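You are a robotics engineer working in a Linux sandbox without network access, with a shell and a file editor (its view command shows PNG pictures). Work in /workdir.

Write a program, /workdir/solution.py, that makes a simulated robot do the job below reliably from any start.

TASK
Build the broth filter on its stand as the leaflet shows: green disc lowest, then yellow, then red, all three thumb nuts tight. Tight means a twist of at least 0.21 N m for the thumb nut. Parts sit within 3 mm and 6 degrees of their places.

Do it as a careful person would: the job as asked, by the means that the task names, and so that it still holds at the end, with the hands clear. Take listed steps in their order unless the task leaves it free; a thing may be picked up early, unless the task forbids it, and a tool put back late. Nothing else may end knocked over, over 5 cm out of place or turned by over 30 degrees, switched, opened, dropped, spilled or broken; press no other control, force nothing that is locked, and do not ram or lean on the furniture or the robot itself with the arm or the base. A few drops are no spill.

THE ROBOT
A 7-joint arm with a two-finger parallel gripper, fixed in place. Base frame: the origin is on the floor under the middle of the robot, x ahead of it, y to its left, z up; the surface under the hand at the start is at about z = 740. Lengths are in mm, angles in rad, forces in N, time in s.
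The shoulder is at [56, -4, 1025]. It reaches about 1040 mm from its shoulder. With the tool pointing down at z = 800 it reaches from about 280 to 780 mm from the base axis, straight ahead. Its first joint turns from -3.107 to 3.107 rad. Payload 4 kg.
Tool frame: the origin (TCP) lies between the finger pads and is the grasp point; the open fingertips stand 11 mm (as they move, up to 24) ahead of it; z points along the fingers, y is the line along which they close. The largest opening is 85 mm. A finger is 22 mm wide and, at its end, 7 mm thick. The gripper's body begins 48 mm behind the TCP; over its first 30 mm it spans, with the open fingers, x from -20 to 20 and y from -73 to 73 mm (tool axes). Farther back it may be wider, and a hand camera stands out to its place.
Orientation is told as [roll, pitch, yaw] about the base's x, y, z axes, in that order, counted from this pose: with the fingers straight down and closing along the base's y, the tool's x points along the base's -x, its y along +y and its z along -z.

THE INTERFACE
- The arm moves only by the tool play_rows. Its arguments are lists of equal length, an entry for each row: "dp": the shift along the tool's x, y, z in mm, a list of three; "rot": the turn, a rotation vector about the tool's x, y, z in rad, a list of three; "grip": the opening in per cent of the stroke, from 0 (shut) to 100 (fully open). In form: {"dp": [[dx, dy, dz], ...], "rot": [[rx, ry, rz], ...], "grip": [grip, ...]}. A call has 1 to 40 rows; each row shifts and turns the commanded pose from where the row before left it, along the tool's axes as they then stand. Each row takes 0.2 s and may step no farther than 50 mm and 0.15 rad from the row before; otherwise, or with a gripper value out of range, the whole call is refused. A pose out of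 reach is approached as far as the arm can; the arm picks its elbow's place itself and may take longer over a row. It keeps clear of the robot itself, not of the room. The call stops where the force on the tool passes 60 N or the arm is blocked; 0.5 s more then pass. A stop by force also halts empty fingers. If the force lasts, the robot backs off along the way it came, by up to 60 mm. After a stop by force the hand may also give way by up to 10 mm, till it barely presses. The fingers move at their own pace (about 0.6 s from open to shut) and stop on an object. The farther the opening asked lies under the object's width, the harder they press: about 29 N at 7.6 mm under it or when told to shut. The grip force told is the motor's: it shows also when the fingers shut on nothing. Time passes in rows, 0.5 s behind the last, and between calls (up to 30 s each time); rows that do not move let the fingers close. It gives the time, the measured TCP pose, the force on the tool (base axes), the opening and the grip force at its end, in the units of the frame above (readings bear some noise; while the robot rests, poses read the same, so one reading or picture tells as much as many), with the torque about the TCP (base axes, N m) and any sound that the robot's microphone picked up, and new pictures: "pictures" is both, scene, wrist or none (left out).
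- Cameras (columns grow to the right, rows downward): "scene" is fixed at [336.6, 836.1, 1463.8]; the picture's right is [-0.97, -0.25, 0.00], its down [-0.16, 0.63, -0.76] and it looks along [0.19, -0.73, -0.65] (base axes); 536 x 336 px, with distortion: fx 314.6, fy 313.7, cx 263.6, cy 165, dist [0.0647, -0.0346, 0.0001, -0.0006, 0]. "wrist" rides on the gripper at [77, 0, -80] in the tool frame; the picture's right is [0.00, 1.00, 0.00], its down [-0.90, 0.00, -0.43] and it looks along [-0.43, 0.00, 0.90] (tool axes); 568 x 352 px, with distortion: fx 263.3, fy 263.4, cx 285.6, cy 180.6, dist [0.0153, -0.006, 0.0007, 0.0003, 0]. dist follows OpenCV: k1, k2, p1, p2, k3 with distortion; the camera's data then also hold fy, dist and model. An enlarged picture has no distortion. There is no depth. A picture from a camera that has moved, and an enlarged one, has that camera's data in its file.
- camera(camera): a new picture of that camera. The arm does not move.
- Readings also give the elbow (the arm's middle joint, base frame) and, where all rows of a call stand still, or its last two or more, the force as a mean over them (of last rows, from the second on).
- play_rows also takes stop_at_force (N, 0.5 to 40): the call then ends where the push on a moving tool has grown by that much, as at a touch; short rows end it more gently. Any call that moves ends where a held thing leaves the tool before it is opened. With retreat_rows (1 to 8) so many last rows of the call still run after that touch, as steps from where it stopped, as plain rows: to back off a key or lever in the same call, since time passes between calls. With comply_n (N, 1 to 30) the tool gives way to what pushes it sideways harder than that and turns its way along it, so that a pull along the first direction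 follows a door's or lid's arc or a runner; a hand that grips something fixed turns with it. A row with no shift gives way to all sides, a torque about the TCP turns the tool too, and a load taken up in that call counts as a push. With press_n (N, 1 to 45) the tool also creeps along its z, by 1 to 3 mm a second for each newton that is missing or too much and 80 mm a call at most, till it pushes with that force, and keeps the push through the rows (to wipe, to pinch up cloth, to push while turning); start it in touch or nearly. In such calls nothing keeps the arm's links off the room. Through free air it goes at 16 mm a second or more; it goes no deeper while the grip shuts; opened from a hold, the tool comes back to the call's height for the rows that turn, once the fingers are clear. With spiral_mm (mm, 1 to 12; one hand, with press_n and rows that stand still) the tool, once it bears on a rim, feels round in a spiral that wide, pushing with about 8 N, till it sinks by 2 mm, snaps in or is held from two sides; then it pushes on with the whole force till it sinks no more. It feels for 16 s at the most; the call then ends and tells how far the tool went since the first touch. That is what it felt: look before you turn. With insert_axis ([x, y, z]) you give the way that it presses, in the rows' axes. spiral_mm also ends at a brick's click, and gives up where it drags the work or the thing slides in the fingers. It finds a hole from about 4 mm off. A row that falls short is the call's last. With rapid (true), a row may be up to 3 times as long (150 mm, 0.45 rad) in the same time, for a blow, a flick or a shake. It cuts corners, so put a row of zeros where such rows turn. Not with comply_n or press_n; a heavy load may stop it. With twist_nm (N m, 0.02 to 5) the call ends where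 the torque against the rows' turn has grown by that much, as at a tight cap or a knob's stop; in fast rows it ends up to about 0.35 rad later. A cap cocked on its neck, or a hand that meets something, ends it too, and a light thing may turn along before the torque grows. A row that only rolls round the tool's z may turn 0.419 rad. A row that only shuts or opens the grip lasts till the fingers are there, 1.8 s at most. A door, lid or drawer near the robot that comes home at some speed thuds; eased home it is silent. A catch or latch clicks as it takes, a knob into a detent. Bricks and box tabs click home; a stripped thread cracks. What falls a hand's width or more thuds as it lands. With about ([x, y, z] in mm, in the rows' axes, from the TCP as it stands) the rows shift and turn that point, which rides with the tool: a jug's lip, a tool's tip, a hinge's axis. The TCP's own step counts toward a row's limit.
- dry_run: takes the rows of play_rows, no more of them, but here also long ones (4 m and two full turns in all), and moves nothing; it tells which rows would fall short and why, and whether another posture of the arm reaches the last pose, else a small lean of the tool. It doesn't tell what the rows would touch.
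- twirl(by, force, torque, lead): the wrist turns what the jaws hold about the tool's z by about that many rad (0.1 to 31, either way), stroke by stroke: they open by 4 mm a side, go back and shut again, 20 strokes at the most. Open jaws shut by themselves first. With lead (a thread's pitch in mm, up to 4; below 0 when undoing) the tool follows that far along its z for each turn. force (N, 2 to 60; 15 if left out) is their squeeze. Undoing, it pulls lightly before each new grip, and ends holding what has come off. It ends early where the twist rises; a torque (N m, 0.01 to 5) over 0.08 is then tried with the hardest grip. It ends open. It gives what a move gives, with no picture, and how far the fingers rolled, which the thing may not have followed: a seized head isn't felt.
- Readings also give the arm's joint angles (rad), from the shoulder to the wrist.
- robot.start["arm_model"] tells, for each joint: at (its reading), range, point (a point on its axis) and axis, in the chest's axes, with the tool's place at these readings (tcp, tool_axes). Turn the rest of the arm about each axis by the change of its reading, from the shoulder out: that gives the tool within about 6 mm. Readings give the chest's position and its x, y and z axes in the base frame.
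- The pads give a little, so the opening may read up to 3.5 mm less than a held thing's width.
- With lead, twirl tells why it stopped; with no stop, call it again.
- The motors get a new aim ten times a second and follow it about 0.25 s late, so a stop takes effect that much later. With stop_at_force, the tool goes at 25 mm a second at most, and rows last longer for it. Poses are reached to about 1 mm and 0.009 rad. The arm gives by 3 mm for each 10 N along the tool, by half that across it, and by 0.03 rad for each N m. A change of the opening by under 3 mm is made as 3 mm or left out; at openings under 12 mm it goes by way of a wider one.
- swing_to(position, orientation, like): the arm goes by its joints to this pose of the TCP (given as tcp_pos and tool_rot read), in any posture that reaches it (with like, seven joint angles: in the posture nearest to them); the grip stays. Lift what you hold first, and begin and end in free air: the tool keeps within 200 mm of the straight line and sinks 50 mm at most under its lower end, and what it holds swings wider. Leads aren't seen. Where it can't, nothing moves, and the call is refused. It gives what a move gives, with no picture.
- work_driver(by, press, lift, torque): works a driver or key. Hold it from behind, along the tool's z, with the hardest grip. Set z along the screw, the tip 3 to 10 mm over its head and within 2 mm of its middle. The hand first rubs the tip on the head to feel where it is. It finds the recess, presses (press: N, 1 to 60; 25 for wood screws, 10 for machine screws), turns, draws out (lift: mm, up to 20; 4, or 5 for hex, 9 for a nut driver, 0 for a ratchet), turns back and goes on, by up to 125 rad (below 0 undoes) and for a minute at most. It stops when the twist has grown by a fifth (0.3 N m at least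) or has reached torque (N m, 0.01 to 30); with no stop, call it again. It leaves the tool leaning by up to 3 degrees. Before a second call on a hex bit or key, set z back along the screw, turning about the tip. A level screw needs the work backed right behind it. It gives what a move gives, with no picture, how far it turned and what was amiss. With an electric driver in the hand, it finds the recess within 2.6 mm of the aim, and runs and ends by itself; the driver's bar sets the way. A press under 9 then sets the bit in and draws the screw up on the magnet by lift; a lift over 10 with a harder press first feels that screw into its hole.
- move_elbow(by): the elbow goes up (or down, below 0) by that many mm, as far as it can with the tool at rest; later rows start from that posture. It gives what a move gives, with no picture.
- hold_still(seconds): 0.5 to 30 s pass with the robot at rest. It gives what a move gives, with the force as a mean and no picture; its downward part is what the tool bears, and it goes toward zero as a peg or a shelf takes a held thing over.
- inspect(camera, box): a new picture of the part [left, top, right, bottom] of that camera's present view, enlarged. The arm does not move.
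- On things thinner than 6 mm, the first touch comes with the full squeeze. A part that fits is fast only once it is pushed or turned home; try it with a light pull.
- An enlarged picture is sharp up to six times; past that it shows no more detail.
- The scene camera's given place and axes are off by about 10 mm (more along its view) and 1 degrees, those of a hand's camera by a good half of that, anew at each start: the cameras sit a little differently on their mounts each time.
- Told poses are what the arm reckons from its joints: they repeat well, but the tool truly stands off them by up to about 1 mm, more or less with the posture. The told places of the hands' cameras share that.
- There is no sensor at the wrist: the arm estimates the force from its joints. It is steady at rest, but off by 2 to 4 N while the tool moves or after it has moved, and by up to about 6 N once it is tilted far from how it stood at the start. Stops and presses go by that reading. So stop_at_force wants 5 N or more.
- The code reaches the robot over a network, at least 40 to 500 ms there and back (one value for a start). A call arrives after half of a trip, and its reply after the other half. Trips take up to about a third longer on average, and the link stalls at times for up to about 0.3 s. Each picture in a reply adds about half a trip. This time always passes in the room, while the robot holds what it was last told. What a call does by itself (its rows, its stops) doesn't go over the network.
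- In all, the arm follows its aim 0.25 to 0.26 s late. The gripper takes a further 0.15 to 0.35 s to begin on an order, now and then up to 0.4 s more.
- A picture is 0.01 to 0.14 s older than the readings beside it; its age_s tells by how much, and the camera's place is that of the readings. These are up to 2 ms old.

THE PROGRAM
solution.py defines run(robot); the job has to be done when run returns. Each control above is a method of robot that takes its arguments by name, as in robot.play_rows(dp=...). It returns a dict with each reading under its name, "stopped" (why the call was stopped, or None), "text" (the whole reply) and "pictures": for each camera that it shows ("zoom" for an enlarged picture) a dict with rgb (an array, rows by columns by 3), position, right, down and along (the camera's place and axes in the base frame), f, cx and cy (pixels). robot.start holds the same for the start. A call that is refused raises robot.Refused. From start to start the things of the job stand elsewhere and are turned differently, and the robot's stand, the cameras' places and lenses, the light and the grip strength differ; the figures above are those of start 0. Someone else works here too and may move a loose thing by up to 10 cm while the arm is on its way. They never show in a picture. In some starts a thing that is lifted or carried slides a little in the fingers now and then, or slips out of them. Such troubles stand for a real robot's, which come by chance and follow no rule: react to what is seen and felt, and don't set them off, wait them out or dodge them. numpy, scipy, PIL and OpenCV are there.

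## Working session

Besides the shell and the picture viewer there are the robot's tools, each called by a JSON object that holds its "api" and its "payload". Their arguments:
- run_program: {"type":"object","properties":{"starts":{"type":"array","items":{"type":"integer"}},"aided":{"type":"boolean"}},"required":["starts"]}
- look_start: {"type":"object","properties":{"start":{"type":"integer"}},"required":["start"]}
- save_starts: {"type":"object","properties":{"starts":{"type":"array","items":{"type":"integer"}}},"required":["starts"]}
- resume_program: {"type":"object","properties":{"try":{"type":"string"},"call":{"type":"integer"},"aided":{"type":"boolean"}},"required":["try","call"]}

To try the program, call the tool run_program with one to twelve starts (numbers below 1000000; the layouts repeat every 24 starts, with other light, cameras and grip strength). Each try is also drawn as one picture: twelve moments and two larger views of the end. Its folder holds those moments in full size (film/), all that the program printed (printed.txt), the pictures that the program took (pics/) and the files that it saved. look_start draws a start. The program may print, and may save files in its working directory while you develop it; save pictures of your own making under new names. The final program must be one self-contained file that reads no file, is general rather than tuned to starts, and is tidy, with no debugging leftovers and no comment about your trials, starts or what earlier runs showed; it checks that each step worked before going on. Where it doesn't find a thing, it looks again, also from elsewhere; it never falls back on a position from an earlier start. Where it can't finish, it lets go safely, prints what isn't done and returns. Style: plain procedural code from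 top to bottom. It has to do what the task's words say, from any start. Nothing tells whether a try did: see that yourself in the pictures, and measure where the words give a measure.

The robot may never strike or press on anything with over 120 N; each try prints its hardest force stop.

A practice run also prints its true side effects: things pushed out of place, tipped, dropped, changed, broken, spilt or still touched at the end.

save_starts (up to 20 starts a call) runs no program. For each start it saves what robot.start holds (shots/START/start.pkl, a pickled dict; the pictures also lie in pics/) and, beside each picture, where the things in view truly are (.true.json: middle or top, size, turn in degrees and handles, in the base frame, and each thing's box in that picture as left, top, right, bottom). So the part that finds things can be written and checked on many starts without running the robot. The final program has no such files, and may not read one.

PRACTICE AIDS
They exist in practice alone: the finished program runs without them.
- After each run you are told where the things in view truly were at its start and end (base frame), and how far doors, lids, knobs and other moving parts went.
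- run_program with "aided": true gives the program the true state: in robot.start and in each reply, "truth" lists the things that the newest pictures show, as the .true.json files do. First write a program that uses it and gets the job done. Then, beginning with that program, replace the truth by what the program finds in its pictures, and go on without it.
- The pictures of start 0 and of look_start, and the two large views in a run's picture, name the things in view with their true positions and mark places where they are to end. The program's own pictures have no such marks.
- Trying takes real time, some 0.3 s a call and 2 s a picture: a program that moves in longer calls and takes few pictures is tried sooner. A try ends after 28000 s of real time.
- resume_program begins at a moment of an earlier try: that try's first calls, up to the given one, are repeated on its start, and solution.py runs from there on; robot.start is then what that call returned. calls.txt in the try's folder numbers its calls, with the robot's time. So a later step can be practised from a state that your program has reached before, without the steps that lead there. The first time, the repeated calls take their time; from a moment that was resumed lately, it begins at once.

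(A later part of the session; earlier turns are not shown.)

```bash
cd /workdir && ls -la . src dev runs && cat build.sh
```

```text
.:
total 76
drwxr-xr-x  8 agent agent  4096 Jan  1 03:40 .
drwxr-xr-x 22 root  root   4096 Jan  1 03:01 ..
-rwxr-xr-x  1 agent agent   309 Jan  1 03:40 build.sh
drwxr-xr-x  2 agent agent  4096 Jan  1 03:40 dev
-rw-r--r--  1 agent agent   600 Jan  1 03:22 mont.py
drwxr-xr-x  2 agent agent  4096 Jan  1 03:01 pics
drwxr-xr-x  7 agent agent  4096 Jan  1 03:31 runs
drwxr-xr-x 26 agent agent  4096 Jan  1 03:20 shots
-rw-r--r--  1 agent agent 30511 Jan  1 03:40 solution.py
drwxr-xr-x  2 agent agent  4096 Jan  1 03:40 src
drwxr-xr-x  3 agent agent  4096 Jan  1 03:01 start0

dev:
total 68
drwxr-xr-x 2 agent agent 4096 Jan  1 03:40 .
drwxr-xr-x 8 agent agent 4096 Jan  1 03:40 ..
-rw-r--r-- 1 agent agent 1950 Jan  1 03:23 base0.py
-rw-r--r-- 1 agent agent 1450 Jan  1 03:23 e1.py
-rw-r--r-- 1 agent agent 2017 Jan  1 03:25 e2.py
-rw-r--r-- 1 agent agent 1980 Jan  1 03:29 e3.py
-rw-r--r-- 1 agent agent  471 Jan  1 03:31 e4.py
-rw-r--r-- 1 agent agent 1089 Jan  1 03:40 e5.py
-rw-r--r-- 1 agent agent 3693 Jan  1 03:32 geo1.py
-rw-r--r-- 1 agent agent  740 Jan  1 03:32 geo2.py
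-rw-r--r-- 1 agent agent 2120 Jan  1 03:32 geo3.py
-rw-r--r-- 1 agent agent 2885 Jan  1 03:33 geo4.py
-rw-r--r-- 1 agent agent 1417 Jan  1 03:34 geo5.py
-rw-r--r-- 1 agent agent 1418 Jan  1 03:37 geo6.py
-rw-r--r-- 1 agent agent 1179 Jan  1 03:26 grid.py
-rw-r--r-- 1 agent agent 3032 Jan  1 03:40 hook.py
-rw-r--r-- 1 agent agent  767 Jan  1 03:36 ortho.py

runs:
total 28
drwxr-xr-x 7 agent agent 4096 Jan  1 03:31 .
drwxr-xr-x 8 agent agent 4096 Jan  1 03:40 ..
drwxr-xr-x 4 agent agent 4096 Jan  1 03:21 003_start6
drwxr-xr-x 4 agent agent 4096 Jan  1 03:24 004_start0
drwxr-xr-x 4 agent agent 4096 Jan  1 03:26 005_start0
drwxr-xr-x 4 agent agent 4096 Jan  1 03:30 006_start0
drwxr-xr-x 4 agent agent 4096 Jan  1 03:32 007_start0

src:
total 44
drwxr-xr-x 2 agent agent  4096 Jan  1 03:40 .
drwxr-xr-x 8 agent agent  4096 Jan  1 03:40 ..
-rw-r--r-- 1 agent agent  2388 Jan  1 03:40 a_head.py
-rw-r--r-- 1 agent agent  4120 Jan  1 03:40 b_parts.py
-rw-r--r-- 1 agent agent 10125 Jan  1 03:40 c_arm.py
-rw-r--r-- 1 agent agent  9757 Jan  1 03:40 d_see.py
#!/bin/bash
# build.sh            -> final solution.py ; build.sh dev [experiment files] -> with hooks
cd /workdir
if [ "$1" = dev ]; then shift; cat src/*.py dev/hook.py "$@" > solution.py; else cat src/*.py > solution.py; fi
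python -c "import ast;ast.parse(open('solution.py').read())" && wc -l solution.py
```

```bash
cd /workdir && cat src/a_head.py src/b_parts.py
```

```text
"""Builds the broth filter on its stand, in the order of the leaflet.

Lengths are in mm, angles in rad, forces in N. A pose is a 4 x 4 matrix in the base frame.
A part's own frame lies in the middle of its underside, with z up along its axis.
"""
from types import SimpleNamespace as Record

import cv2
import numpy as np
from scipy.spatial import ConvexHull
from scipy.spatial.transform import Rotation

X, Y, Z = np.eye(3)
TABLE = 740.0
ROD_CIRCLE, ROD_TOP, PLATE_TOP, RECESS_FLOOR = 76.0, 268.0, 16.0, 12.0
BLOCK_TOP = 12.0
RODS = [ROD_CIRCLE * np.array([np.cos(a), np.sin(a), 0.0]) for a in np.radians([0, 120, 240])]
STROKE = 85.0

# All that the program knows at the moment: the arm's readings, the things, what is held.
now = Record()


class Trouble(Exception):
    """A step did not work out."""


# ---------------------------------------------------------------- poses

def unit(v):
    return v / np.maximum(np.linalg.norm(v, axis=-1, keepdims=True), 1e-9)


def wrap(angle):
    return (angle + np.pi) % (2 * np.pi) - np.pi


def shift(v):
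    pose = np.eye(4)
    pose[:3, 3] = v
    return pose


def turn(rotvec):
    pose = np.eye(4)
    pose[:3, :3] = cv2.Rodrigues(np.asarray(rotvec, float))[0]
    return pose


def turn_between(a, b):
    """The rotation vector, in the axes of pose a, that turns it into pose b."""
    return Rotation.from_matrix(a[:3, :3].T @ b[:3, :3]).as_rotvec()


def apply(pose, points):
    return np.asarray(points, float) @ pose[:3, :3].T + pose[:3, 3]


def inverse(pose):
    return np.linalg.inv(pose)


def heading_of(pose):
    return np.arctan2(pose[1, 0], pose[0, 0])


def tilt_of(pose):
    return np.arccos(np.clip(pose[2, 2], -1, 1))


def apart(a, b):
    """The level distance between two poses."""
    return np.linalg.norm(a[:2, 3] - b[:2, 3])


def hand_axes(heading, pitch=0.0):
    """Fingers down and the camera's side toward heading; a pitch over 0 raises that side."""
    return turn(Z * heading) @ turn(X * np.pi) @ turn(Y * pitch)


def between(a, b, shares):
    """Poses on the straight way from a to b."""
    move, rotvec = b[:3, 3] - a[:3, 3], turn_between(a, b)
    return [shift(move * s) @ a @ turn(rotvec * s) for s in shares]


def circle(radius, height, count):
    a = np.arange(count) * 2 * np.pi / count
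    return np.stack([radius * np.cos(a), radius * np.sin(a), np.full(count, float(height))], 1)


# ---------------------------------------------------------------- the parts' shapes

def turned(outline, rims, flanks=(), at=(0, 0, 0)):
    """A turned body: its (radius, height) outline, the rims and the flanks that show as edges."""
    section = np.zeros((1200, 240), np.uint8)
    cv2.fillPoly(section, [np.round(4 * np.array(outline) + [0, 8]).astype(np.int32)], 1)
    section = cv2.erode(section, np.ones((5, 5), np.uint8))
    return Record(outline=np.array(outline, float), rims=rims, flanks=flanks, section=section,
                  at=np.array(at, float))


def tube(inner, outer, low, high):
    return [(inner, low), (outer, low), (outer, high), (inner, high)]


def ears(low, high):
    rims = [(11.5, high - 0.3), (11.5, low + 0.3), (6.2, high), (4.4, high - 1.6)]
    return [turned(tube(4.6, 11.5, low, high - 0.4), rims, at=rod) for rod in RODS]


def shape(bodies, lines=(), filling=()):
    """A part made of turned bodies, with its straight edges and a cloud of surface points."""
    cloud = [np.reshape(filling, (-1, 3))]
    for body in bodies:
        for a, b in zip(body.outline, np.roll(body.outline, -1, 0)):
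            for radius, height in np.linspace(a, b, int(np.linalg.norm(b - a) / 9) + 1, endpoint=False):
                if radius > 0.8 * body.outline[:, 0].max():
                    cloud.append(body.at + circle(radius, height, max(6, int(radius * 0.8))))
    cloud = np.vstack(cloud)
    return Record(bodies=bodies, lines=lines, cloud=cloud, height=cloud[:, 2].max(),
                  radius=np.linalg.norm(cloud[:, :2], axis=1).max())


def arms(height):
    return [rod * share + Z * height for rod in RODS for share in (0.55, 0.65, 0.75)]


PLATE_CORNERS = np.array([[-67.0, -90, 0], [93, -90, 0], [93, 90, 0], [-67, 90, 0]])
DISC = shape([turned([(0, 12), (32, 12), (32, 0), (35, 0), (36, 1.3), (36, 24.7), (35, 26), (32, 26),
                      (32, 13), (0, 13)], [(36, 24.7), (32, 26), (36, 1.3)], [(36, 3, 23)])])
SHAPES = {
    "green": DISC, "yellow": DISC, "red": DISC,
    "sleeve": shape([turned(tube(4.8, 9, 0.4, 84.6), [(9, 84.5), (5.2, 85), (4.4, 84.2), (9, 0.5)],
                            [(9, 3, 82)])]),
    "beaker": shape([turned([(0, 0), (32, 0), (32, 82), (30, 82), (30, 2), (0, 2)],
                            [(32, 81.7), (30.8, 81.7), (32, 0.7)], [(32, 5, 78)])]),
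    "ring": shape([turned([(38.5, 0), (41.5, 0), (41.5, 18), (38.5, 18), (36.6, 16), (36.6, 10.5),
                           (32, 10.5), (32, 7.5), (36.6, 7.5), (36.6, 2)],
                          [(41.5, 17.8), (41.5, 0.2), (32, 10.3), (32, 7.7)], [(41.5, 2, 16)])]),
    "washer": shape([turned(tube(4.8, 11, 0.4, 7.6), [(11, 7.5), (11, 0.5), (5.3, 8), (4.45, 7.2)],
                            [(11, 2, 6)])]),
    "nut": shape([turned(tube(4.5, 13.7, 0, 16), [(13.7, 15.8), (13.7, 0.2), (5.1, 16), (4, 15)],
                         [(13.9, 2, 14)])]),
    "funnel": shape([turned([(5.8, 0), (36, 0), (36, 25), (35, 26), (32, 26), (32, 11), (5.8, 4)],
                            [(36, 25), (31.8, 25.8), (5.8, 4), (36, 0.5)])] + ears(0, 11),
                    filling=arms(10)),
    "hopper": shape([turned([(32, 0), (36, 0), (36, 30), (43, 58), (40, 58), (32, 30)],
                            [(43, 57.8), (40, 58), (36, 0.7)])] + ears(13.5, 25), filling=arms(24)),
    "stand": shape([turned(tube(0, 4, PLATE_TOP, ROD_TOP), [(3, ROD_TOP), (4, ROD_TOP - 1.6)],
                           [(4, 60, ROD_TOP - 3)], at=rod) for rod in RODS]
                   + [turned(tube(33.5, 36, RECESS_FLOOR, PLATE_TOP), [(33.5, PLATE_TOP)])],
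                   lines=[(a + Z * h, b + Z * h) for a, b in zip(PLATE_CORNERS, np.roll(PLATE_CORNERS, -1, 0))
                          for h in (0, PLATE_TOP)],
                   filling=[(x, y, PLATE_TOP) for x in np.linspace(-67, 93, 15) for y in np.linspace(-90, 90, 17)]),
    "rod tip": shape([turned(tube(0, 4, 0, 40), [(3, 40), (4, 38.4), (4, 21)], [(4, 0, 37)])]),
}
NEEDED = {"stand": 1, "sleeve": 3, "beaker": 1, "funnel": 1, "ring": 4, "green": 1, "yellow": 1, "red": 1,
          "hopper": 1, "washer": 3, "nut": 3}
```

```bash
cd /workdir && cat src/c_arm.py
```

```text
# ---------------------------------------------------------------- the arm

def note(reply):
    """Keeps the readings of a reply."""
    now.pose = shift(reply["tcp_pos"])
    now.pose[:3, :3] = Rotation.from_euler("xyz", reply["tool_rot"]).as_matrix() @ np.diag([-1.0, 1, -1])
    now.force = np.array(reply["contact_force"])
    now.gap = reply["finger_gap"]
    now.joints = np.array(reply["joint angles"])
    return reply


def learn_arm(start):
    """Takes the lengths of the arm's links from its model."""
    model = start["arm_model"]
    point = np.array(model["point"]) + start["chest position"]
    now.shoulder = np.array([point[0, 0], point[0, 1], point[1, 2]])
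    now.upper, now.fore = np.linalg.norm(point[3] - point[1]), np.linalg.norm(point[5] - point[3])
    now.wrist = np.linalg.norm(np.array(model["tcp"]) + start["chest position"] - point[5])


def posture(pose):
    """The joint angles for a tool pose with the elbow up, or None where it is too near a limit."""
    wrist = pose[:3, 3] - now.wrist * pose[:3, 2] - now.shoulder
    span = np.linalg.norm(wrist)
    cosine = (span ** 2 - now.upper ** 2 - now.fore ** 2) / (2 * now.upper * now.fore)
    if not np.cos(2.42) < cosine < np.cos(0.3):
        return None
    q1, q4 = np.arctan2(wrist[1], wrist[0]), np.arccos(cosine)
    q2 = np.arccos(wrist[2] / span) - np.arctan2(now.fore * np.sin(q4), now.upper + now.fore * cosine)
    m = (turn(Z * q1) @ turn(Y * (q2 + q4))).T @ pose @ turn(Z * np.pi)
    q5, q6, q7 = -np.arctan2(m[1, 2], m[0, 2]), np.arccos(m[2, 2]), -np.arctan2(m[2, 1], -m[2, 0])
    if q2 < -0.3 or abs(q1) > 2.2 or abs(q5) > 1.7 or not 0.35 < q6 < 1.98 or abs(q7) > 2.8:
        return None
    return np.array([q1, q2, 0, q4, q5, q6, q7])


def arm_at(q):
    """The elbow's place and the tool's pose for joint angles."""
    elbow = (shift(now.shoulder) @ turn(Z * q[0]) @ turn(Y * q[1]) @ shift(Z * now.upper) @ turn(-Z * q[2]))
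    tool = (elbow @ turn(Y * q[3]) @ shift(Z * now.fore) @ turn(-Z * q[4]) @ turn(Y * q[5])
            @ turn(-Z * (q[6] + np.pi)) @ shift(Z * now.wrist))
    return elbow[:3, 3], tool


def tip_reach(gap):
    """How far the fingertips stand ahead of the TCP at an opening."""
    return np.sqrt(57.2 ** 2 - (gap / 2 - 5.2) ** 2) - 32.9


def finger_boxes(gap):
    """The fingers as boxes in the tool frame: (low corner, high corner)."""
    tip, half = tip_reach(gap), gap / 2
    boxes = [((-11, half, tip - 40), (11, half + 7, tip)),
             ((-9, half, tip - 40), (9, half + 12.5, tip - 6)),
             ((-18, max(half - 12, 0), tip - 60), (18, half + 30, tip - 40)),
             ((-18, 0, -105), (18, 60 + 13 * gap / STROKE, tip - 60))]
    boxes += [((a[0], -b[1], a[2]), (b[0], -a[1], b[2])) for a, b in boxes]
    return np.array(boxes, float)


# The palm, the camera on its bracket, the housing behind it and the plug box on the far side.
HAND_BOXES = np.array([((-22, -40, -100), (22, 40, -48)), ((37, -14, -130), (98, 14, -81)),
                       ((35, -47, -168), (82, 47, -135)), ((-54, -19, -125), (-30, 19, -84))], float)


def hand_corners(gap):
    boxes = np.vstack([finger_boxes(gap), HAND_BOXES])
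    corners = [np.stack([boxes[:, i, 0], boxes[:, j, 1], boxes[:, k, 2]], 1)
               for i in (0, 1) for j in (0, 1) for k in (0, 1)]
    return np.vstack(corners + [circle(46, -now.wrist, 8)])


def obstacles(leaving_out=()):
    """Surface points of all known things that stand still."""
    clouds = [apply(t.pose, SHAPES[t.kind].cloud) for t in now.things
              if t is not now.held and not any(t is other for other in leaving_out)]
    return np.vstack(clouds + [now.block, [[0, 0, 0]]])


def segment_distance(points, a, b):
    share = np.clip((points - a) @ (b - a) / ((b - a) @ (b - a)), 0, 1)
    return np.linalg.norm(points - a - share[:, None] * (b - a), axis=1).min()


def clearance(pose, gap, points, q=None, load=None):
    """How near the hand, its load (points in the tool frame) and the arm come to points."""
    local = apply(inverse(pose), points)
    room = min(60, segment_distance(local, -Z * 110, -Z * 250) - 39,
               segment_distance(local, -Z * 260, -Z * now.wrist) - 48)
    near = local[np.linalg.norm(local + Z * 40, axis=1) < 220]
    boxes = np.vstack([finger_boxes(gap), HAND_BOXES])
    if load is not None:
        boxes = np.vstack([boxes, [(load.min(0), load.max(0))]])
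    if len(near):
        outside = np.maximum(boxes[:, 0] - near[:, None], near[:, None] - boxes[:, 1])
        room = min(room, np.sqrt((np.maximum(outside, 0) ** 2).sum(2).min()))
    if q is not None:
        elbow = arm_at(q)[0]
        room = min(room, segment_distance(points, elbow, apply(pose, -Z * now.wrist)) - 65,
                   segment_distance(points, now.shoulder, elbow) - 70)
    return room


def overhang(pose, gap):
    """How far the hand stands out over the area that the things span, toward walls and leaflet."""
    corners = apply(pose, hand_corners(gap))[:, :2]
    return max(0.0, (corners @ now.area[:, :2].T + now.area[:, 2]).max())


def play(poses, **options):
    """Runs the tool through poses. Returns why it was stopped, or None."""
    for first in range(0, len(poses), 40):
        path = [now.pose] + poses[first:first + 40]
        steps = list(zip(path, path[1:]))
        reply = note(now.robot.play_rows(
            dp=[(a[:3, :3].T @ (b[:3, 3] - a[:3, 3])).tolist() for a, b in steps],
            rot=[turn_between(a, b).tolist() for a, b in steps], grip=[now.grip] * len(steps), **options))
        if reply["stopped"]:
            return reply["stopped"]
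    return None


def paced(way, step):
    """Rows along a list of poses, at most step apart and eased in and out."""
    lengths = [max(np.linalg.norm(b[:3, 3] - a[:3, 3]) / step, np.linalg.norm(turn_between(a, b)) / 0.13, 1e-6)
               for a, b in zip(way, way[1:])]
    marks = np.r_[0, np.cumsum(lengths)]
    count = int(np.ceil(marks[-1])) + (1 if marks[-1] > 1 else 0)
    speeds = np.ones(count)
    speeds[[0, -1]] = 0.5
    rows = []
    for mark in np.cumsum(speeds) / speeds.sum() * marks[-1]:
        i = min(np.searchsorted(marks, mark), len(lengths)) - 1
        rows += between(way[i], way[i + 1], [(mark - marks[i]) / lengths[i]])
    return rows


def move(pose, step=30.0, **options):
    """Goes straight to a pose. Returns why it was stopped, or None."""
    return play(paced([now.pose, pose], step), **options)


def settle(pose, within=0.45):
    """Repeats a short move till the joints, which stick a little, stand close to the pose."""
    for _ in range(4):
        stopped = move(pose, 12.0)
        if stopped or (apart(now.pose, pose) < within and abs(now.pose[2, 3] - pose[2, 3]) < 0.8):
            return stopped
    return None


def set_gap(gap):
    now.grip = float(np.clip(gap / STROKE * 100, 0, 100))
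    note(now.robot.play_rows(dp=[[0, 0, 0]], rot=[[0, 0, 0]], grip=[now.grip]))


def raised(pose, height):
    """The pose lifted to a height, and drawn toward the robot as far as its reach asks."""
    inward = unit((now.shoulder - pose[:3, 3]) * [1, 1, 0])
    for pull in (0, 20, -20, 40, -40, 70, -70, 100, 140, 180, 230):
        lifted = shift(Z * max(0, height - pose[2, 3]) + inward * pull) @ pose
        if posture(lifted) is not None:
            return lifted
    return None


def joint_way(a, b):
    """Poses between two reachable ones, as the joints turn evenly."""
    qa, qb = posture(a), posture(b)
    count = int(np.abs(qb - qa).max() / 0.12 + apart(a, b) / 40) + 2
    return [arm_at(q)[1] for q in np.linspace(qa, qb, count)]


def load_points():
    return None if now.held is None else apply(now.in_hand, SHAPES[now.held.kind].cloud)


def way_to(goal):
    """The lowest way to a pose that keeps clear of the things."""
    start, points, load = now.pose, obstacles(), load_points()
    gap = max(now.gap, now.grip * STROKE / 100)
    wanted = min([28.0] + [clearance(p, gap, points, posture(p), load) - 3 for p in (start, goal)])
    allowed = max(overhang(start, gap), overhang(goal, gap), 60) + 10
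    best = (-np.inf, None)
    for height in np.arange(min(start[2, 3], goal[2, 3]), max(start[2, 3], goal[2, 3], 1150) + 45, 45):
        for pull in (0, 90):
            a, b = (raised(shift(unit((now.shoulder - p[:3, 3]) * [1, 1, 0]) * pull) @ p, height)
                    for p in (start, goal))
            if a is None or b is None:
                continue
            way = between(start, a, np.linspace(0, 1, 10)) + joint_way(a, b) + between(b, goal, np.linspace(0, 1, 10))
            spare = np.inf
            for i, pose in enumerate(way):
                ends = min(np.linalg.norm(pose[:3, 3] - p[:3, 3]) for p in (start, goal))
                spare = min(spare, clearance(pose, gap, points, posture(pose), load) - min(28, wanted + ends / 6),
                            (allowed - overhang(pose, gap)) / 4,
                            pose[2, 3] - min(start[2, 3], goal[2, 3], TABLE + 170) + 12)
                if spare < best[0]:
                    break
            if spare >= 0:
                return way
            if spare > best[0]:
                best = (spare, way)
    if best[0] < -15:
        raise Trouble("there is no clear way for the arm")
    return best[1]


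def travel(goal):
    """Goes to a pose round or over the things, and puts the elbow back up."""
    stopped = play(paced(way_to(goal), 42.0))
    if not stopped and abs(now.joints[2]) > 0.45:
        stopped = swing(goal)
    if not stopped and (np.linalg.norm(now.pose[:3, 3] - goal[:3, 3]) > 6
                        or np.linalg.norm(turn_between(now.pose, goal)) > 0.05):
        stopped = swing(goal)
    if stopped:
        raise Trouble(f"the arm was stopped on its way ({stopped})")


def swing(pose):
    angles = Rotation.from_matrix(pose[:3, :3] @ np.diag([-1.0, 1, -1])).as_euler("xyz")
    try:
        return note(now.robot.swing_to(position=pose[:3, 3].tolist(), orientation=angles.tolist(),
                                       like=posture(pose).tolist()))["stopped"]
    except now.robot.Refused:
        return None
```

```bash
cd /workdir && cat src/d_see.py dev/hook.py dev/e5.py
```

```text
# ---------------------------------------------------------------- pictures and edge fitting

CAMERA = shift([77, 0, -80]) @ turn(-Y * 0.4423) @ turn(Z * np.pi / 2)


def view_of(picture):
    """An undistorted picture with its camera's data."""
    focal = np.array([picture["f"], picture.get("fy", picture["f"])])
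    centre = np.array([picture["cx"], picture["cy"]]) - 0.5
    rgb = np.asarray(picture["rgb"])
    if picture.get("dist") is not None:
        lens = np.array([[focal[0], 0, centre[0]], [0, focal[1], centre[1]], [0, 0, 1]])
        maps = cv2.initUndistortRectifyMap(lens, np.array(picture["dist"], float), None, lens,
                                           rgb.shape[1::-1], cv2.CV_32FC1)
        rgb = cv2.remap(rgb, *maps, cv2.INTER_LINEAR, borderMode=cv2.BORDER_REPLICATE)
    told = shift(picture["position"])
    told[:3, :3] = Rotation.from_matrix(np.array([picture[k] for k in ("right", "down", "along")]).T).as_matrix()
    return Record(rgb=rgb, tone=np.log(rgb.astype(np.float32) + 20), focal=focal, centre=centre, told=told,
                  tool=now.pose, gap=now.gap)


def eye_of(view):
    """The true pose of a view's camera."""
    return view.told @ now.mount


def project(view, points):
    local = apply(inverse(eye_of(view)), points)
    return local[..., :2] / np.maximum(local[..., 2:], 1) * view.focal + view.centre


def sample(image, pixels):
    flat = pixels.reshape(len(pixels), -1, 2).astype(np.float32)
    values = cv2.remap(image, flat, None, cv2.INTER_LINEAR, borderMode=cv2.BORDER_REPLICATE)
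    return values.reshape(pixels.shape[:-1] + image.shape[2:])


def photo():
    return view_of(now.robot.camera(camera="wrist")["pictures"]["wrist"])


def close_up(points, margin):
    """An enlarged picture of the points, with a margin in mm around them."""
    whole = now.robot.start["pictures"]["wrist"]
    rows, columns = np.shape(whole["rgb"])[:2]
    local = apply(inverse(now.pose @ CAMERA @ now.mount), points)
    local = local[local[:, 2] > 30]
    if len(local) == 0:
        return photo()
    pixels = local[:, :2] / local[:, 2:] * whole["f"] + [whole["cx"], whole["cy"]]
    low, high = pixels.min(0), pixels.max(0)
    half = np.maximum((high - low) / 2 + margin * whole["f"] / local[:, 2].min(), [45, 28])
    box = np.r_[np.maximum((low + high) / 2 - half, 0), np.minimum((low + high) / 2 + half, [columns, rows])]
    if min(box[2:] - box[:2]) < 20:
        return photo()
    return view_of(now.robot.inspect(camera="wrist", box=[int(b) for b in box])["pictures"]["zoom"])


def in_sight(view, points):
    """Which points lie within the picture and are not behind a finger."""
    pixels = project(view, points)
    seen = np.all((pixels > 3) & (pixels < np.array(view.rgb.shape[1::-1]) - 4), axis=-1)
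    to_tool = inverse(view.tool)
    eye = apply(to_tool, eye_of(view)[:3, 3])
    rays = apply(to_tool, points) - eye + 1e-9
    for low, high in finger_boxes(view.gap):
        a, b = (low - 0.8 - eye) / rays, (high + 0.8 - eye) / rays
        seen &= np.minimum(a, b).max(-1) > np.minimum(np.maximum(a, b).min(-1), 1)
    return seen


def edges_of(kind, pose, view):
    """Points on the edges of a part that a view shows, and the edges' directions, in the part's frame."""
    part = SHAPES[kind]
    eye = apply(inverse(pose), eye_of(view)[:3, 3])
    points, tangents = [], []
    for body in part.bodies:
        for radius, height in body.rims:
            rim = circle(radius, height, int(16 + 1.8 * radius))
            points.append(body.at + rim)
            tangents.append(unit(np.cross(Z, rim)))
        toward = (eye - body.at) * [1, 1, 0]
        for radius, low, high in body.flanks:
            cosine = radius / max(np.linalg.norm(toward), 1e-9)
            for side in (-1, 1) if cosine < 0.8 else ():
                out = radius * apply(turn(Z * side * np.arccos(cosine)), unit(toward))
                heights = np.linspace(low, high, int(2 + min(22, (high - low) / 2.5)))
                points.append(body.at + out + heights[:, None] * Z)
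                tangents.append(np.tile(Z, (len(heights), 1)))
    for a, b in part.lines:
        if a[2] > 0 or np.cross(b - a, Z) @ (eye - a) > 0:
            points.append(np.linspace(a, b, 32)[1:-1])
            tangents.append(np.tile(unit(b - a), (30, 1)))
    points, tangents = np.vstack(points), np.vstack(tangents)
    seen = in_sight(view, apply(pose, points))
    way = points[:, None] + unit(eye - points)[:, None] * np.arange(0.6, 110, 1.2)[:, None]
    for body in part.bodies:
        column = np.minimum(4 * np.linalg.norm((way - body.at)[..., :2], axis=-1), 239)
        row = np.clip(4 * way[..., 2] + 8, 0, 1199)
        seen &= ~body.section[np.round(row).astype(int), np.round(column).astype(int)].any(1)
    return points[seen], tangents[seen]


def across_edges(view, points, tangents):
    """Directions across edges as a view sees them, and the size of a pixel there."""
    rays = points - eye_of(view)[:3, 3]
    return unit(np.cross(tangents, rays)), np.median(rays @ eye_of(view)[:3, 2]) / view.focal[0]


def edge_scores(view, kind, pose, trials, blur):
    """How well a part's edges lie on the picture's for each of some trial poses near a pose."""
    points, tangents = edges_of(kind, pose, view)
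    if len(points) < 12:
        return np.zeros(len(trials))
    keep = slice(None, None, len(points) // 220 + 1)
    points, tangents = points[keep], tangents[keep]
    pixel = across_edges(view, apply(pose, points), tangents @ pose[:3, :3].T)[1]
    sigma = max(1.0, blur / pixel)
    tone = cv2.GaussianBlur(view.tone, (0, 0), sigma)
    slopes = [cv2.Sobel(tone, cv2.CV_32F, dx, 1 - dx, ksize=1) * sigma for dx in (1, 0)]
    world = points @ trials[:, :3, :3].transpose(0, 2, 1) + trials[:, None, :3, 3]
    pixels = project(view, world)
    along = unit(project(view, world + 0.1 * tangents @ trials[:, :3, :3].transpose(0, 2, 1)) - pixels)
    du, dv = (sample(slope, pixels) for slope in slopes)
    crossing = np.sqrt(((du * along[..., 1:] - dv * along[..., :1]) ** 2).mean(-1))
    lengthwise = np.sqrt(((du * along[..., :1] + dv * along[..., 1:]) ** 2).mean(-1))
    return (np.maximum(crossing - lengthwise, 0) / (crossing + 0.05)).mean(1)


def best_shift(view, kind, pose, reach, axes=(X, Y)):
    """The pose, shifted along two axes by up to reach, at which a part's edges fit best."""
    step = max(0.5, reach / 14)
    while True:
        grid = np.arange(-np.ceil(reach / step), np.ceil(reach / step) + 1) * step
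        trials = np.array([shift(a * axes[0] + b * axes[1]) @ pose for a in grid for b in grid])
        pose = trials[edge_scores(view, kind, pose, trials, 0.55 * step).argmax()]
        if step <= 0.5:
            return pose
        reach, step = 1.5 * step, max(0.5, step / 2.5)


def edge_offsets(view, kind, pose, window):
    """For points on a part's edges: the way across, how far off the picture's edge is, and a weight."""
    points, tangents = edges_of(kind, pose, view)
    if len(points) < 12:
        return np.zeros((0, 3)), np.zeros((0, 3)), np.zeros(0), np.zeros(0)
    points, tangents = apply(pose, points), tangents @ pose[:3, :3].T
    across, pixel = across_edges(view, points, tangents)
    window = max(window, 1.5 * pixel)
    steps = np.arange(-np.ceil(4 * window / pixel) - 2, np.ceil(4 * window / pixel) + 3) * pixel / 2
    grid = (points[:, None, None] + across[:, None, None] * steps[:, None, None]
            + tangents[:, None, None] * (np.arange(-2, 3) * 1.2 * pixel)[:, None])
    profile = sample(cv2.GaussianBlur(view.tone, (0, 0), 0.9), project(view, grid)).mean(2)
    slope = np.sqrt(((profile[:, 2:] - profile[:, :-2]) ** 2).mean(-1))
    left, middle, right = slope[:, :-2], slope[:, 1:-1], slope[:, 2:]
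    peaks = np.where((middle >= left) & (middle > right), middle, 0)
    pick = (np.sqrt(peaks) * np.exp(-0.5 * (steps[2:-2] / window) ** 2)).argmax(1)
    left, middle, right, peak = (a[np.arange(len(pick)), pick] for a in (left, middle, right, peaks))
    offsets = steps[2:-2][pick] + pixel / 4 * np.clip((left - right) / np.minimum(left - 2 * middle + right, -1e-9), -1, 1)
    weights = peak ** 2 / (peak ** 2 + 0.015 ** 2) / (1 + (offsets / (0.6 * window)) ** 2) ** 2
    return points, across, offsets, weights


def fit(views, kind, pose, freedom, frame=None, mount_freedom=None):
    """Draws a part's pose onto the edges in views. Returns it and the share of its edges that fit.

    freedom tells how far it may plausibly shift along and turn about the axes of frame.
    With mount_freedom, the camera's place on the hand is corrected as well.
    """
    frame = shift(pose[:3, 3]) if frame is None else frame
    scale = np.r_[freedom, np.zeros(6) if mount_freedom is None else mount_freedom]
    total = np.zeros(12)
    for window in (1.2, 0.9, 0.6, 0.45, 0.35, 0.35):
        normal, target, shares = np.eye(12), -total, []
        for view in views:
            points, across, offsets, weights = edge_offsets(view, kind, pose, window)
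            rows = []
            for sign, axes in ((1, frame), (-1, eye_of(view))):
                way = across @ axes[:3, :3]
                rows += [sign * way, sign * np.cross(apply(inverse(axes), points), way)]
            rows = np.hstack(rows) * scale / 0.6
            normal += rows.T @ (rows * weights[:, None])
            target = target + rows.T @ (offsets / 0.6 * weights)
            shares.append(weights.mean() if len(weights) else 0.0)
        step = np.linalg.solve(normal, target)
        total += step
        step = step * scale
        pose = frame @ shift(step[:3]) @ turn(step[3:6]) @ inverse(frame) @ pose
        now.mount = now.mount @ shift(step[6:9]) @ turn(step[9:])
    return pose, float(np.mean(shares))


# ================= DEV HOOKS
import pickle, time, traceback
LOG=[]
class Spy:
    def __init__(s,r): s.r=r; s.start=r.start; s.Refused=r.Refused; s.n=0; s.truth={}; s.t=0; s.last=None; s.rec('start',{},r.start)
    def rec(s,name,kw,rep):
        pics={}
        for c,p in (rep.get('pictures') or {}).items():
            p=dict(p);p['jpg']=cv2.imencode('.jpg',np.asarray(p.pop('rgb')),[1,97,cv2.IMWRITE_JPEG_SAMPLING_FACTOR,cv2.IMWRITE_JPEG_SAMPLING_FACTOR_444])[1];pics[c]=p
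        LOG.append((s.n,name,kw,{k:v for k,v in rep.items() if k!='pictures'},pics))
        s.t=rep.get('time_s',s.t)
        t=rep.get('truth')
        if t is not None: s.last=t['things'] if isinstance(t,dict) else t
    def __getattr__(s,name):
        def f(**kw):
            try: rep=getattr(s.r,name)(**kw)
            except s.Refused as e:
                print('   REFUSED',name,str(e)[:300]);raise
            s.n+=1;s.rec(name,kw,rep)
            if name not in('inspect','camera') and (VERBOSE or rep.get('stopped')):
                ex={k:v for k,v in kw.items() if k not in('dp','rot','grip','position','orientation','like')}
                extra=[l for l in rep['text'].split('\n') if l.split(':')[0] not in('time_s','tcp_pos','tool_rot','contact_force','wrist_torque','finger_gap','grasp_force','joint angles','elbow','chest position','chest axes','joints allow a turn about the tool\'s z of')]
                print(f"   #{s.n} t{rep.get('time_s')} {name} n{len(kw.get('dp',[]))} {ex or ''} p{rep.get('tcp_pos')} F{rep.get('contact_force')} g{rep.get('finger_gap')} q3={rep['joint angles'][2]}",' | '.join(extra))
            return rep
        return f
VERBOSE=False
def truth(name,near=None):
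    L=[t for t in now.robot.last or [] if name in t['name']]
    if near is not None: L=sorted(L,key=lambda t:np.linalg.norm(np.array(t['centre'])-near))[:1]
    return [(t['centre'],t['yaw'],t['tilt']) for t in L]
def overlay(view,kind,pose,name):
    im=cv2.resize(view.rgb[...,::-1],None,fx=2,fy=2,interpolation=cv2.INTER_CUBIC)
    im=(255*(im/255.)**0.7).astype('u1')
    P,_=edges_of(kind,pose,view)
    if len(P):
        for u in project(view,apply(pose,P)): cv2.circle(im,tuple(np.round(u*2+.5).astype(int).tolist()),1,(0,0,255) if kind!='red' else (0,255,0),-1)
    cv2.imwrite(name,im,[1,88])
FITS=[]
_fit=fit
def fit(views,kind,pose,freedom,frame=None,mount_freedom=None):
    out,q=_fit(views,kind,pose,freedom,frame,mount_freedom)
    n=now.robot.n
    FITS.append((n,kind,pose,out,q,now.mount.copy()))
    if FITPRINT: print(f"   fit#{n} {kind} q{q:.2f} at {out[:3,3].round(1).tolist()} moved {(out[:3,3]-pose[:3,3]).round(1).tolist()} turn {np.degrees(turn_between(pose,out)).round(1).tolist()}")
    return out,q
FITPRINT=True
_run=globals().get('run')
def run(robot):
    t0=time.process_time()
    try: (globals().get('experiment') or _run)(Spy(robot))
    except Exception: print(traceback.format_exc())
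    print('cpu',round(time.process_time()-t0),'calls',len(LOG))
    pickle.dump((LOG,FITS),open('log.pkl','wb'))

def survey_pose(azimuth):
    out=np.array([np.cos(azimuth),np.sin(azimuth),0])
    return shift(now.shoulder*[1,1,0]+out*430+Z*1140)@hand_axes(azimuth,0.6)
def experiment(robot):
    now.robot=robot;note(robot.start);learn_arm(robot.start);now.mount=np.eye(4);now.things=[];now.held=None;now.grip=100.;now.block=np.zeros((0,3))
    now.area=np.array([[1,0,-2000.]])
    T=robot.last
    az=[np.arctan2(t['centre'][1],t['centre'][0]-60) for t in T]
    print(posture(now.pose),now.joints)
    move(shift(Z*(1140-now.pose[2,3]))@now.pose)
    a0=np.arctan2(now.pose[1,3],now.pose[0,3]-60)
    step=np.radians(20);todo=[round(a0/step)];done=[]
    while todo:
        k=min(todo,key=lambda k:abs(k-(done[-1] if done else k)));done.append(k)
        travel(survey_pose(k*step));photo()
        az+=[np.arctan2(t['centre'][1],t['centre'][0]-60) for t in robot.last]
        todo=[k for k in range(int(np.ceil(min(az)/step-.3)),int(np.floor(max(az)/step+.3))+1) if k not in done]
        for b in ([0,0,284,176],[284,0,568,176]): robot.inspect(camera='wrist',box=b)
    print(done,now.joints)
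```

View /workdir/start0/pics/000_scene.png

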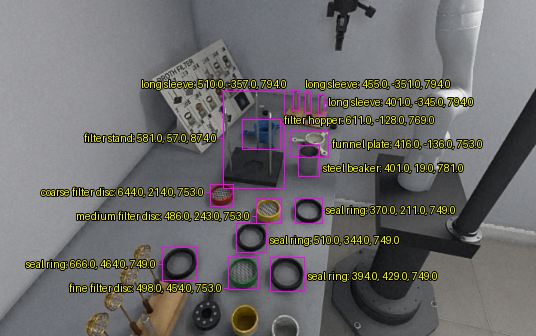

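View /workdir/start0/pics/000_wrist.png

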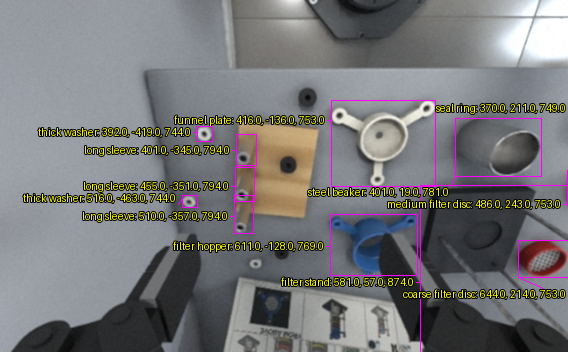

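```bash
cd /workdir && nproc && free -g && python -c "
import pickle,numpy as np
for s in range(24):
    d=pickle.load(open(f'shots/{s}/start.pkl','rb'))
    print(s,d['tcp_pos'],d['tool_rot'],d['joint angles'], d['pictures']['scene']['position'])
print(d.keys())
"; ls shots/0 shots/0/pics; ls runs/006_start0; python -c "import sklearn" ; python -c "import torch"; pip list 2>/dev/null | head -50
```

```text
2
               total        used        free      shared  buff/cache   available
Mem:               3           0           3           0           0           3
Swap:              0           0           0
0 [361.3, -286.9, 1071.5] [0.002, 0.003, 0.002] [-0.733, 0.255, 0.042, 1.478, -0.01, 1.412, -2.365] [ 336.6  836.1 1463.8]
1 [286.5, 359.8, 1070.4] [0.002, 0.0, 0.0] [0.96, 0.278, -0.061, 1.452, 0.016, 1.41, 2.121] [-557.3  802.9 1711.6]
2 [357.2, 278.7, 1006.0] [0.0, 0.0, 0.0] [0.644, 0.281, -0.138, 1.663, 0.04, 1.199, 2.349] [  19.3  219.8 2226.4]
3 [426.3, 171.9, 1081.7] [0.0, 0.0, 0.002] [0.028, 0.269, -0.545, 1.473, 0.14, 1.438, 2.567] [ 301.5  108.2 1863.7]
4 [463.8, -59.7, 1028.3] [0.0, 0.002, 0.0] [-2.454, -0.721, -1.527, 1.587, -0.719, 1.588, -2.215] [-309.3  519.5 1520.5]
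5 [206.8, 433.3, 1060.8] [0.002, 0.0, 0.002] [1.251, 0.354, 0.016, 1.372, -0.007, 1.414, 1.906] [ 385.3  -94.3 1845. ]
6 [542.1, 37.0, 997.6] [0.0, 0.0, 0.0] [-0.454, 0.621, -0.93, 1.405, 0.497, 1.36, 2.655] [  95.8   51.3 1809.2]
7 [539.5, 65.1, 994.4] [0.0, 0.0, 0.002] [-0.405, 0.632, -0.949, 1.412, 0.513, 1.358, 2.583] [ 330.9  -87.4 1823.7]
8 [82.5, 366.9, 1076.6] [0.0, 0.0, 0.0] [1.494, 0.14, -0.012, 1.609, 0.002, 1.393, 1.634] [ 224.8  155.8 1862. ]
9 [273.1, 331.0, 1069.3] [0.0, 0.002, 0.0] [0.969, 0.204, -0.031, 1.553, 0.005, 1.384, 2.142] [ 236.4  173.2 1879.1]
10 [382.6, 354.5, 1015.6] [0.002, -0.002, 0.002] [0.745, 0.435, -0.129, 1.403, 0.056, 1.304, 2.265] [  76.7  -31.4 2167.3]
11 [420.3, 186.6, 1005.9] [0.0, 0.0, 0.0] [-0.038, 0.353, -0.702, 1.655, 0.239, 1.222, 2.426] [  97.4  160.3 2175.4]
12 [372.6, -269.5, 1092.9] [0.0, 0.0, 0.0] [-0.548, 0.237, 0.222, 1.438, -0.052, 1.471, -2.374] [ 270.9 -147.3 1879.3]
13 [454.8, 65.5, 1038.2] [0.0, 0.0, 0.0] [-0.6, 0.438, -1.122, 1.588, 0.401, 1.37, 2.576] [ 183.1  273.3 1853.8]
14 [249.5, 385.6, 1039.2] [-0.002, 0.0, 0.0] [1.084, 0.304, -0.037, 1.517, 0.012, 1.323, 2.019] [ 246.6  163.8 1874.8]
15 [34.0, 458.5, 1040.1] [-0.002, 0.0, -0.002] [1.607, 0.372, -0.024, 1.415, 0.009, 1.356, 1.508] [ 229.6  -87.7 2171.8]
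16 [459.5, 20.5, 1086.8] [0.0, 0.0, 0.0] [-0.799, 0.658, -1.587, 1.459, 0.66, 1.669, 2.426] [ 350.  -129.6 1838. ]
17 [540.4, 58.9, 997.3] [0.0, 0.0, 0.0] [-0.415, 0.628, -0.946, 1.405, 0.508, 1.363, 2.599] [ 209.8 -479.3 1826.3]
18 [362.2, 330.5, 1035.1] [0.002, -0.002, 0.002] [0.819, 0.346, -0.01, 1.47, 0.003, 1.325, 2.314] [ 150.1  -30.  2164.8]
19 [281.7, 363.3, 1008.5] [0.0, 0.0, 0.0] [0.981, 0.316, -0.052, 1.602, 0.017, 1.225, 2.105] [ 487.2  -81.9 1818.9]
20 [528.7, -58.6, 1030.2] [-0.002, 0.0, 0.002] [0.253, 0.436, 0.592, 1.41, -0.241, 1.367, -2.798] [ 247.6  126.4 1889.2]
21 [249.1, 386.3, 992.4] [0.0, 0.0, 0.0] [1.124, 0.339, 0.016, 1.625, -0.007, 1.18, 2.035] [ 200.6  -49.5 1813. ]
22 [456.2, 56.5, 1044.1] [0.0, 0.0, 0.0] [-0.621, 0.431, -1.119, 1.574, 0.393, 1.384, 2.608] [ 343.8   -5.  1901.5]
23 [447.9, 103.7, 1099.8] [0.0, 0.0, 0.0] [-0.524, 0.431, -1.21, 1.419, 0.401, 1.562, 2.485] [ 205.2 -128.7 2163.2]
dict_keys(['stopped', 'text', 'time_s', 'tcp_pos', 'tool_rot', 'contact_force', 'wrist_torque', 'finger_gap', 'grasp_force', 'joint angles', 'elbow', 'chest position', 'chest axes', 'pictures', 'arm_model'])
shots/0:
pics
start.pkl

shots/0/pics:
000_scene.json
000_scene.png
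000_scene.true.json
000_wrist.json
000_wrist.png
000_wrist.true.json
calls.txt
film
film.png
log.pkl
pics
printed.txt
solution.pyTraceback (most recent call last):
  File "<string>", line 1, in <module>
    import sklearn
ModuleNotFoundError: No module named 'sklearn'
Traceback (most recent call last):
  File "<string>", line 1, in <module>
    import torch
ModuleNotFoundError: No module named 'torch'
```

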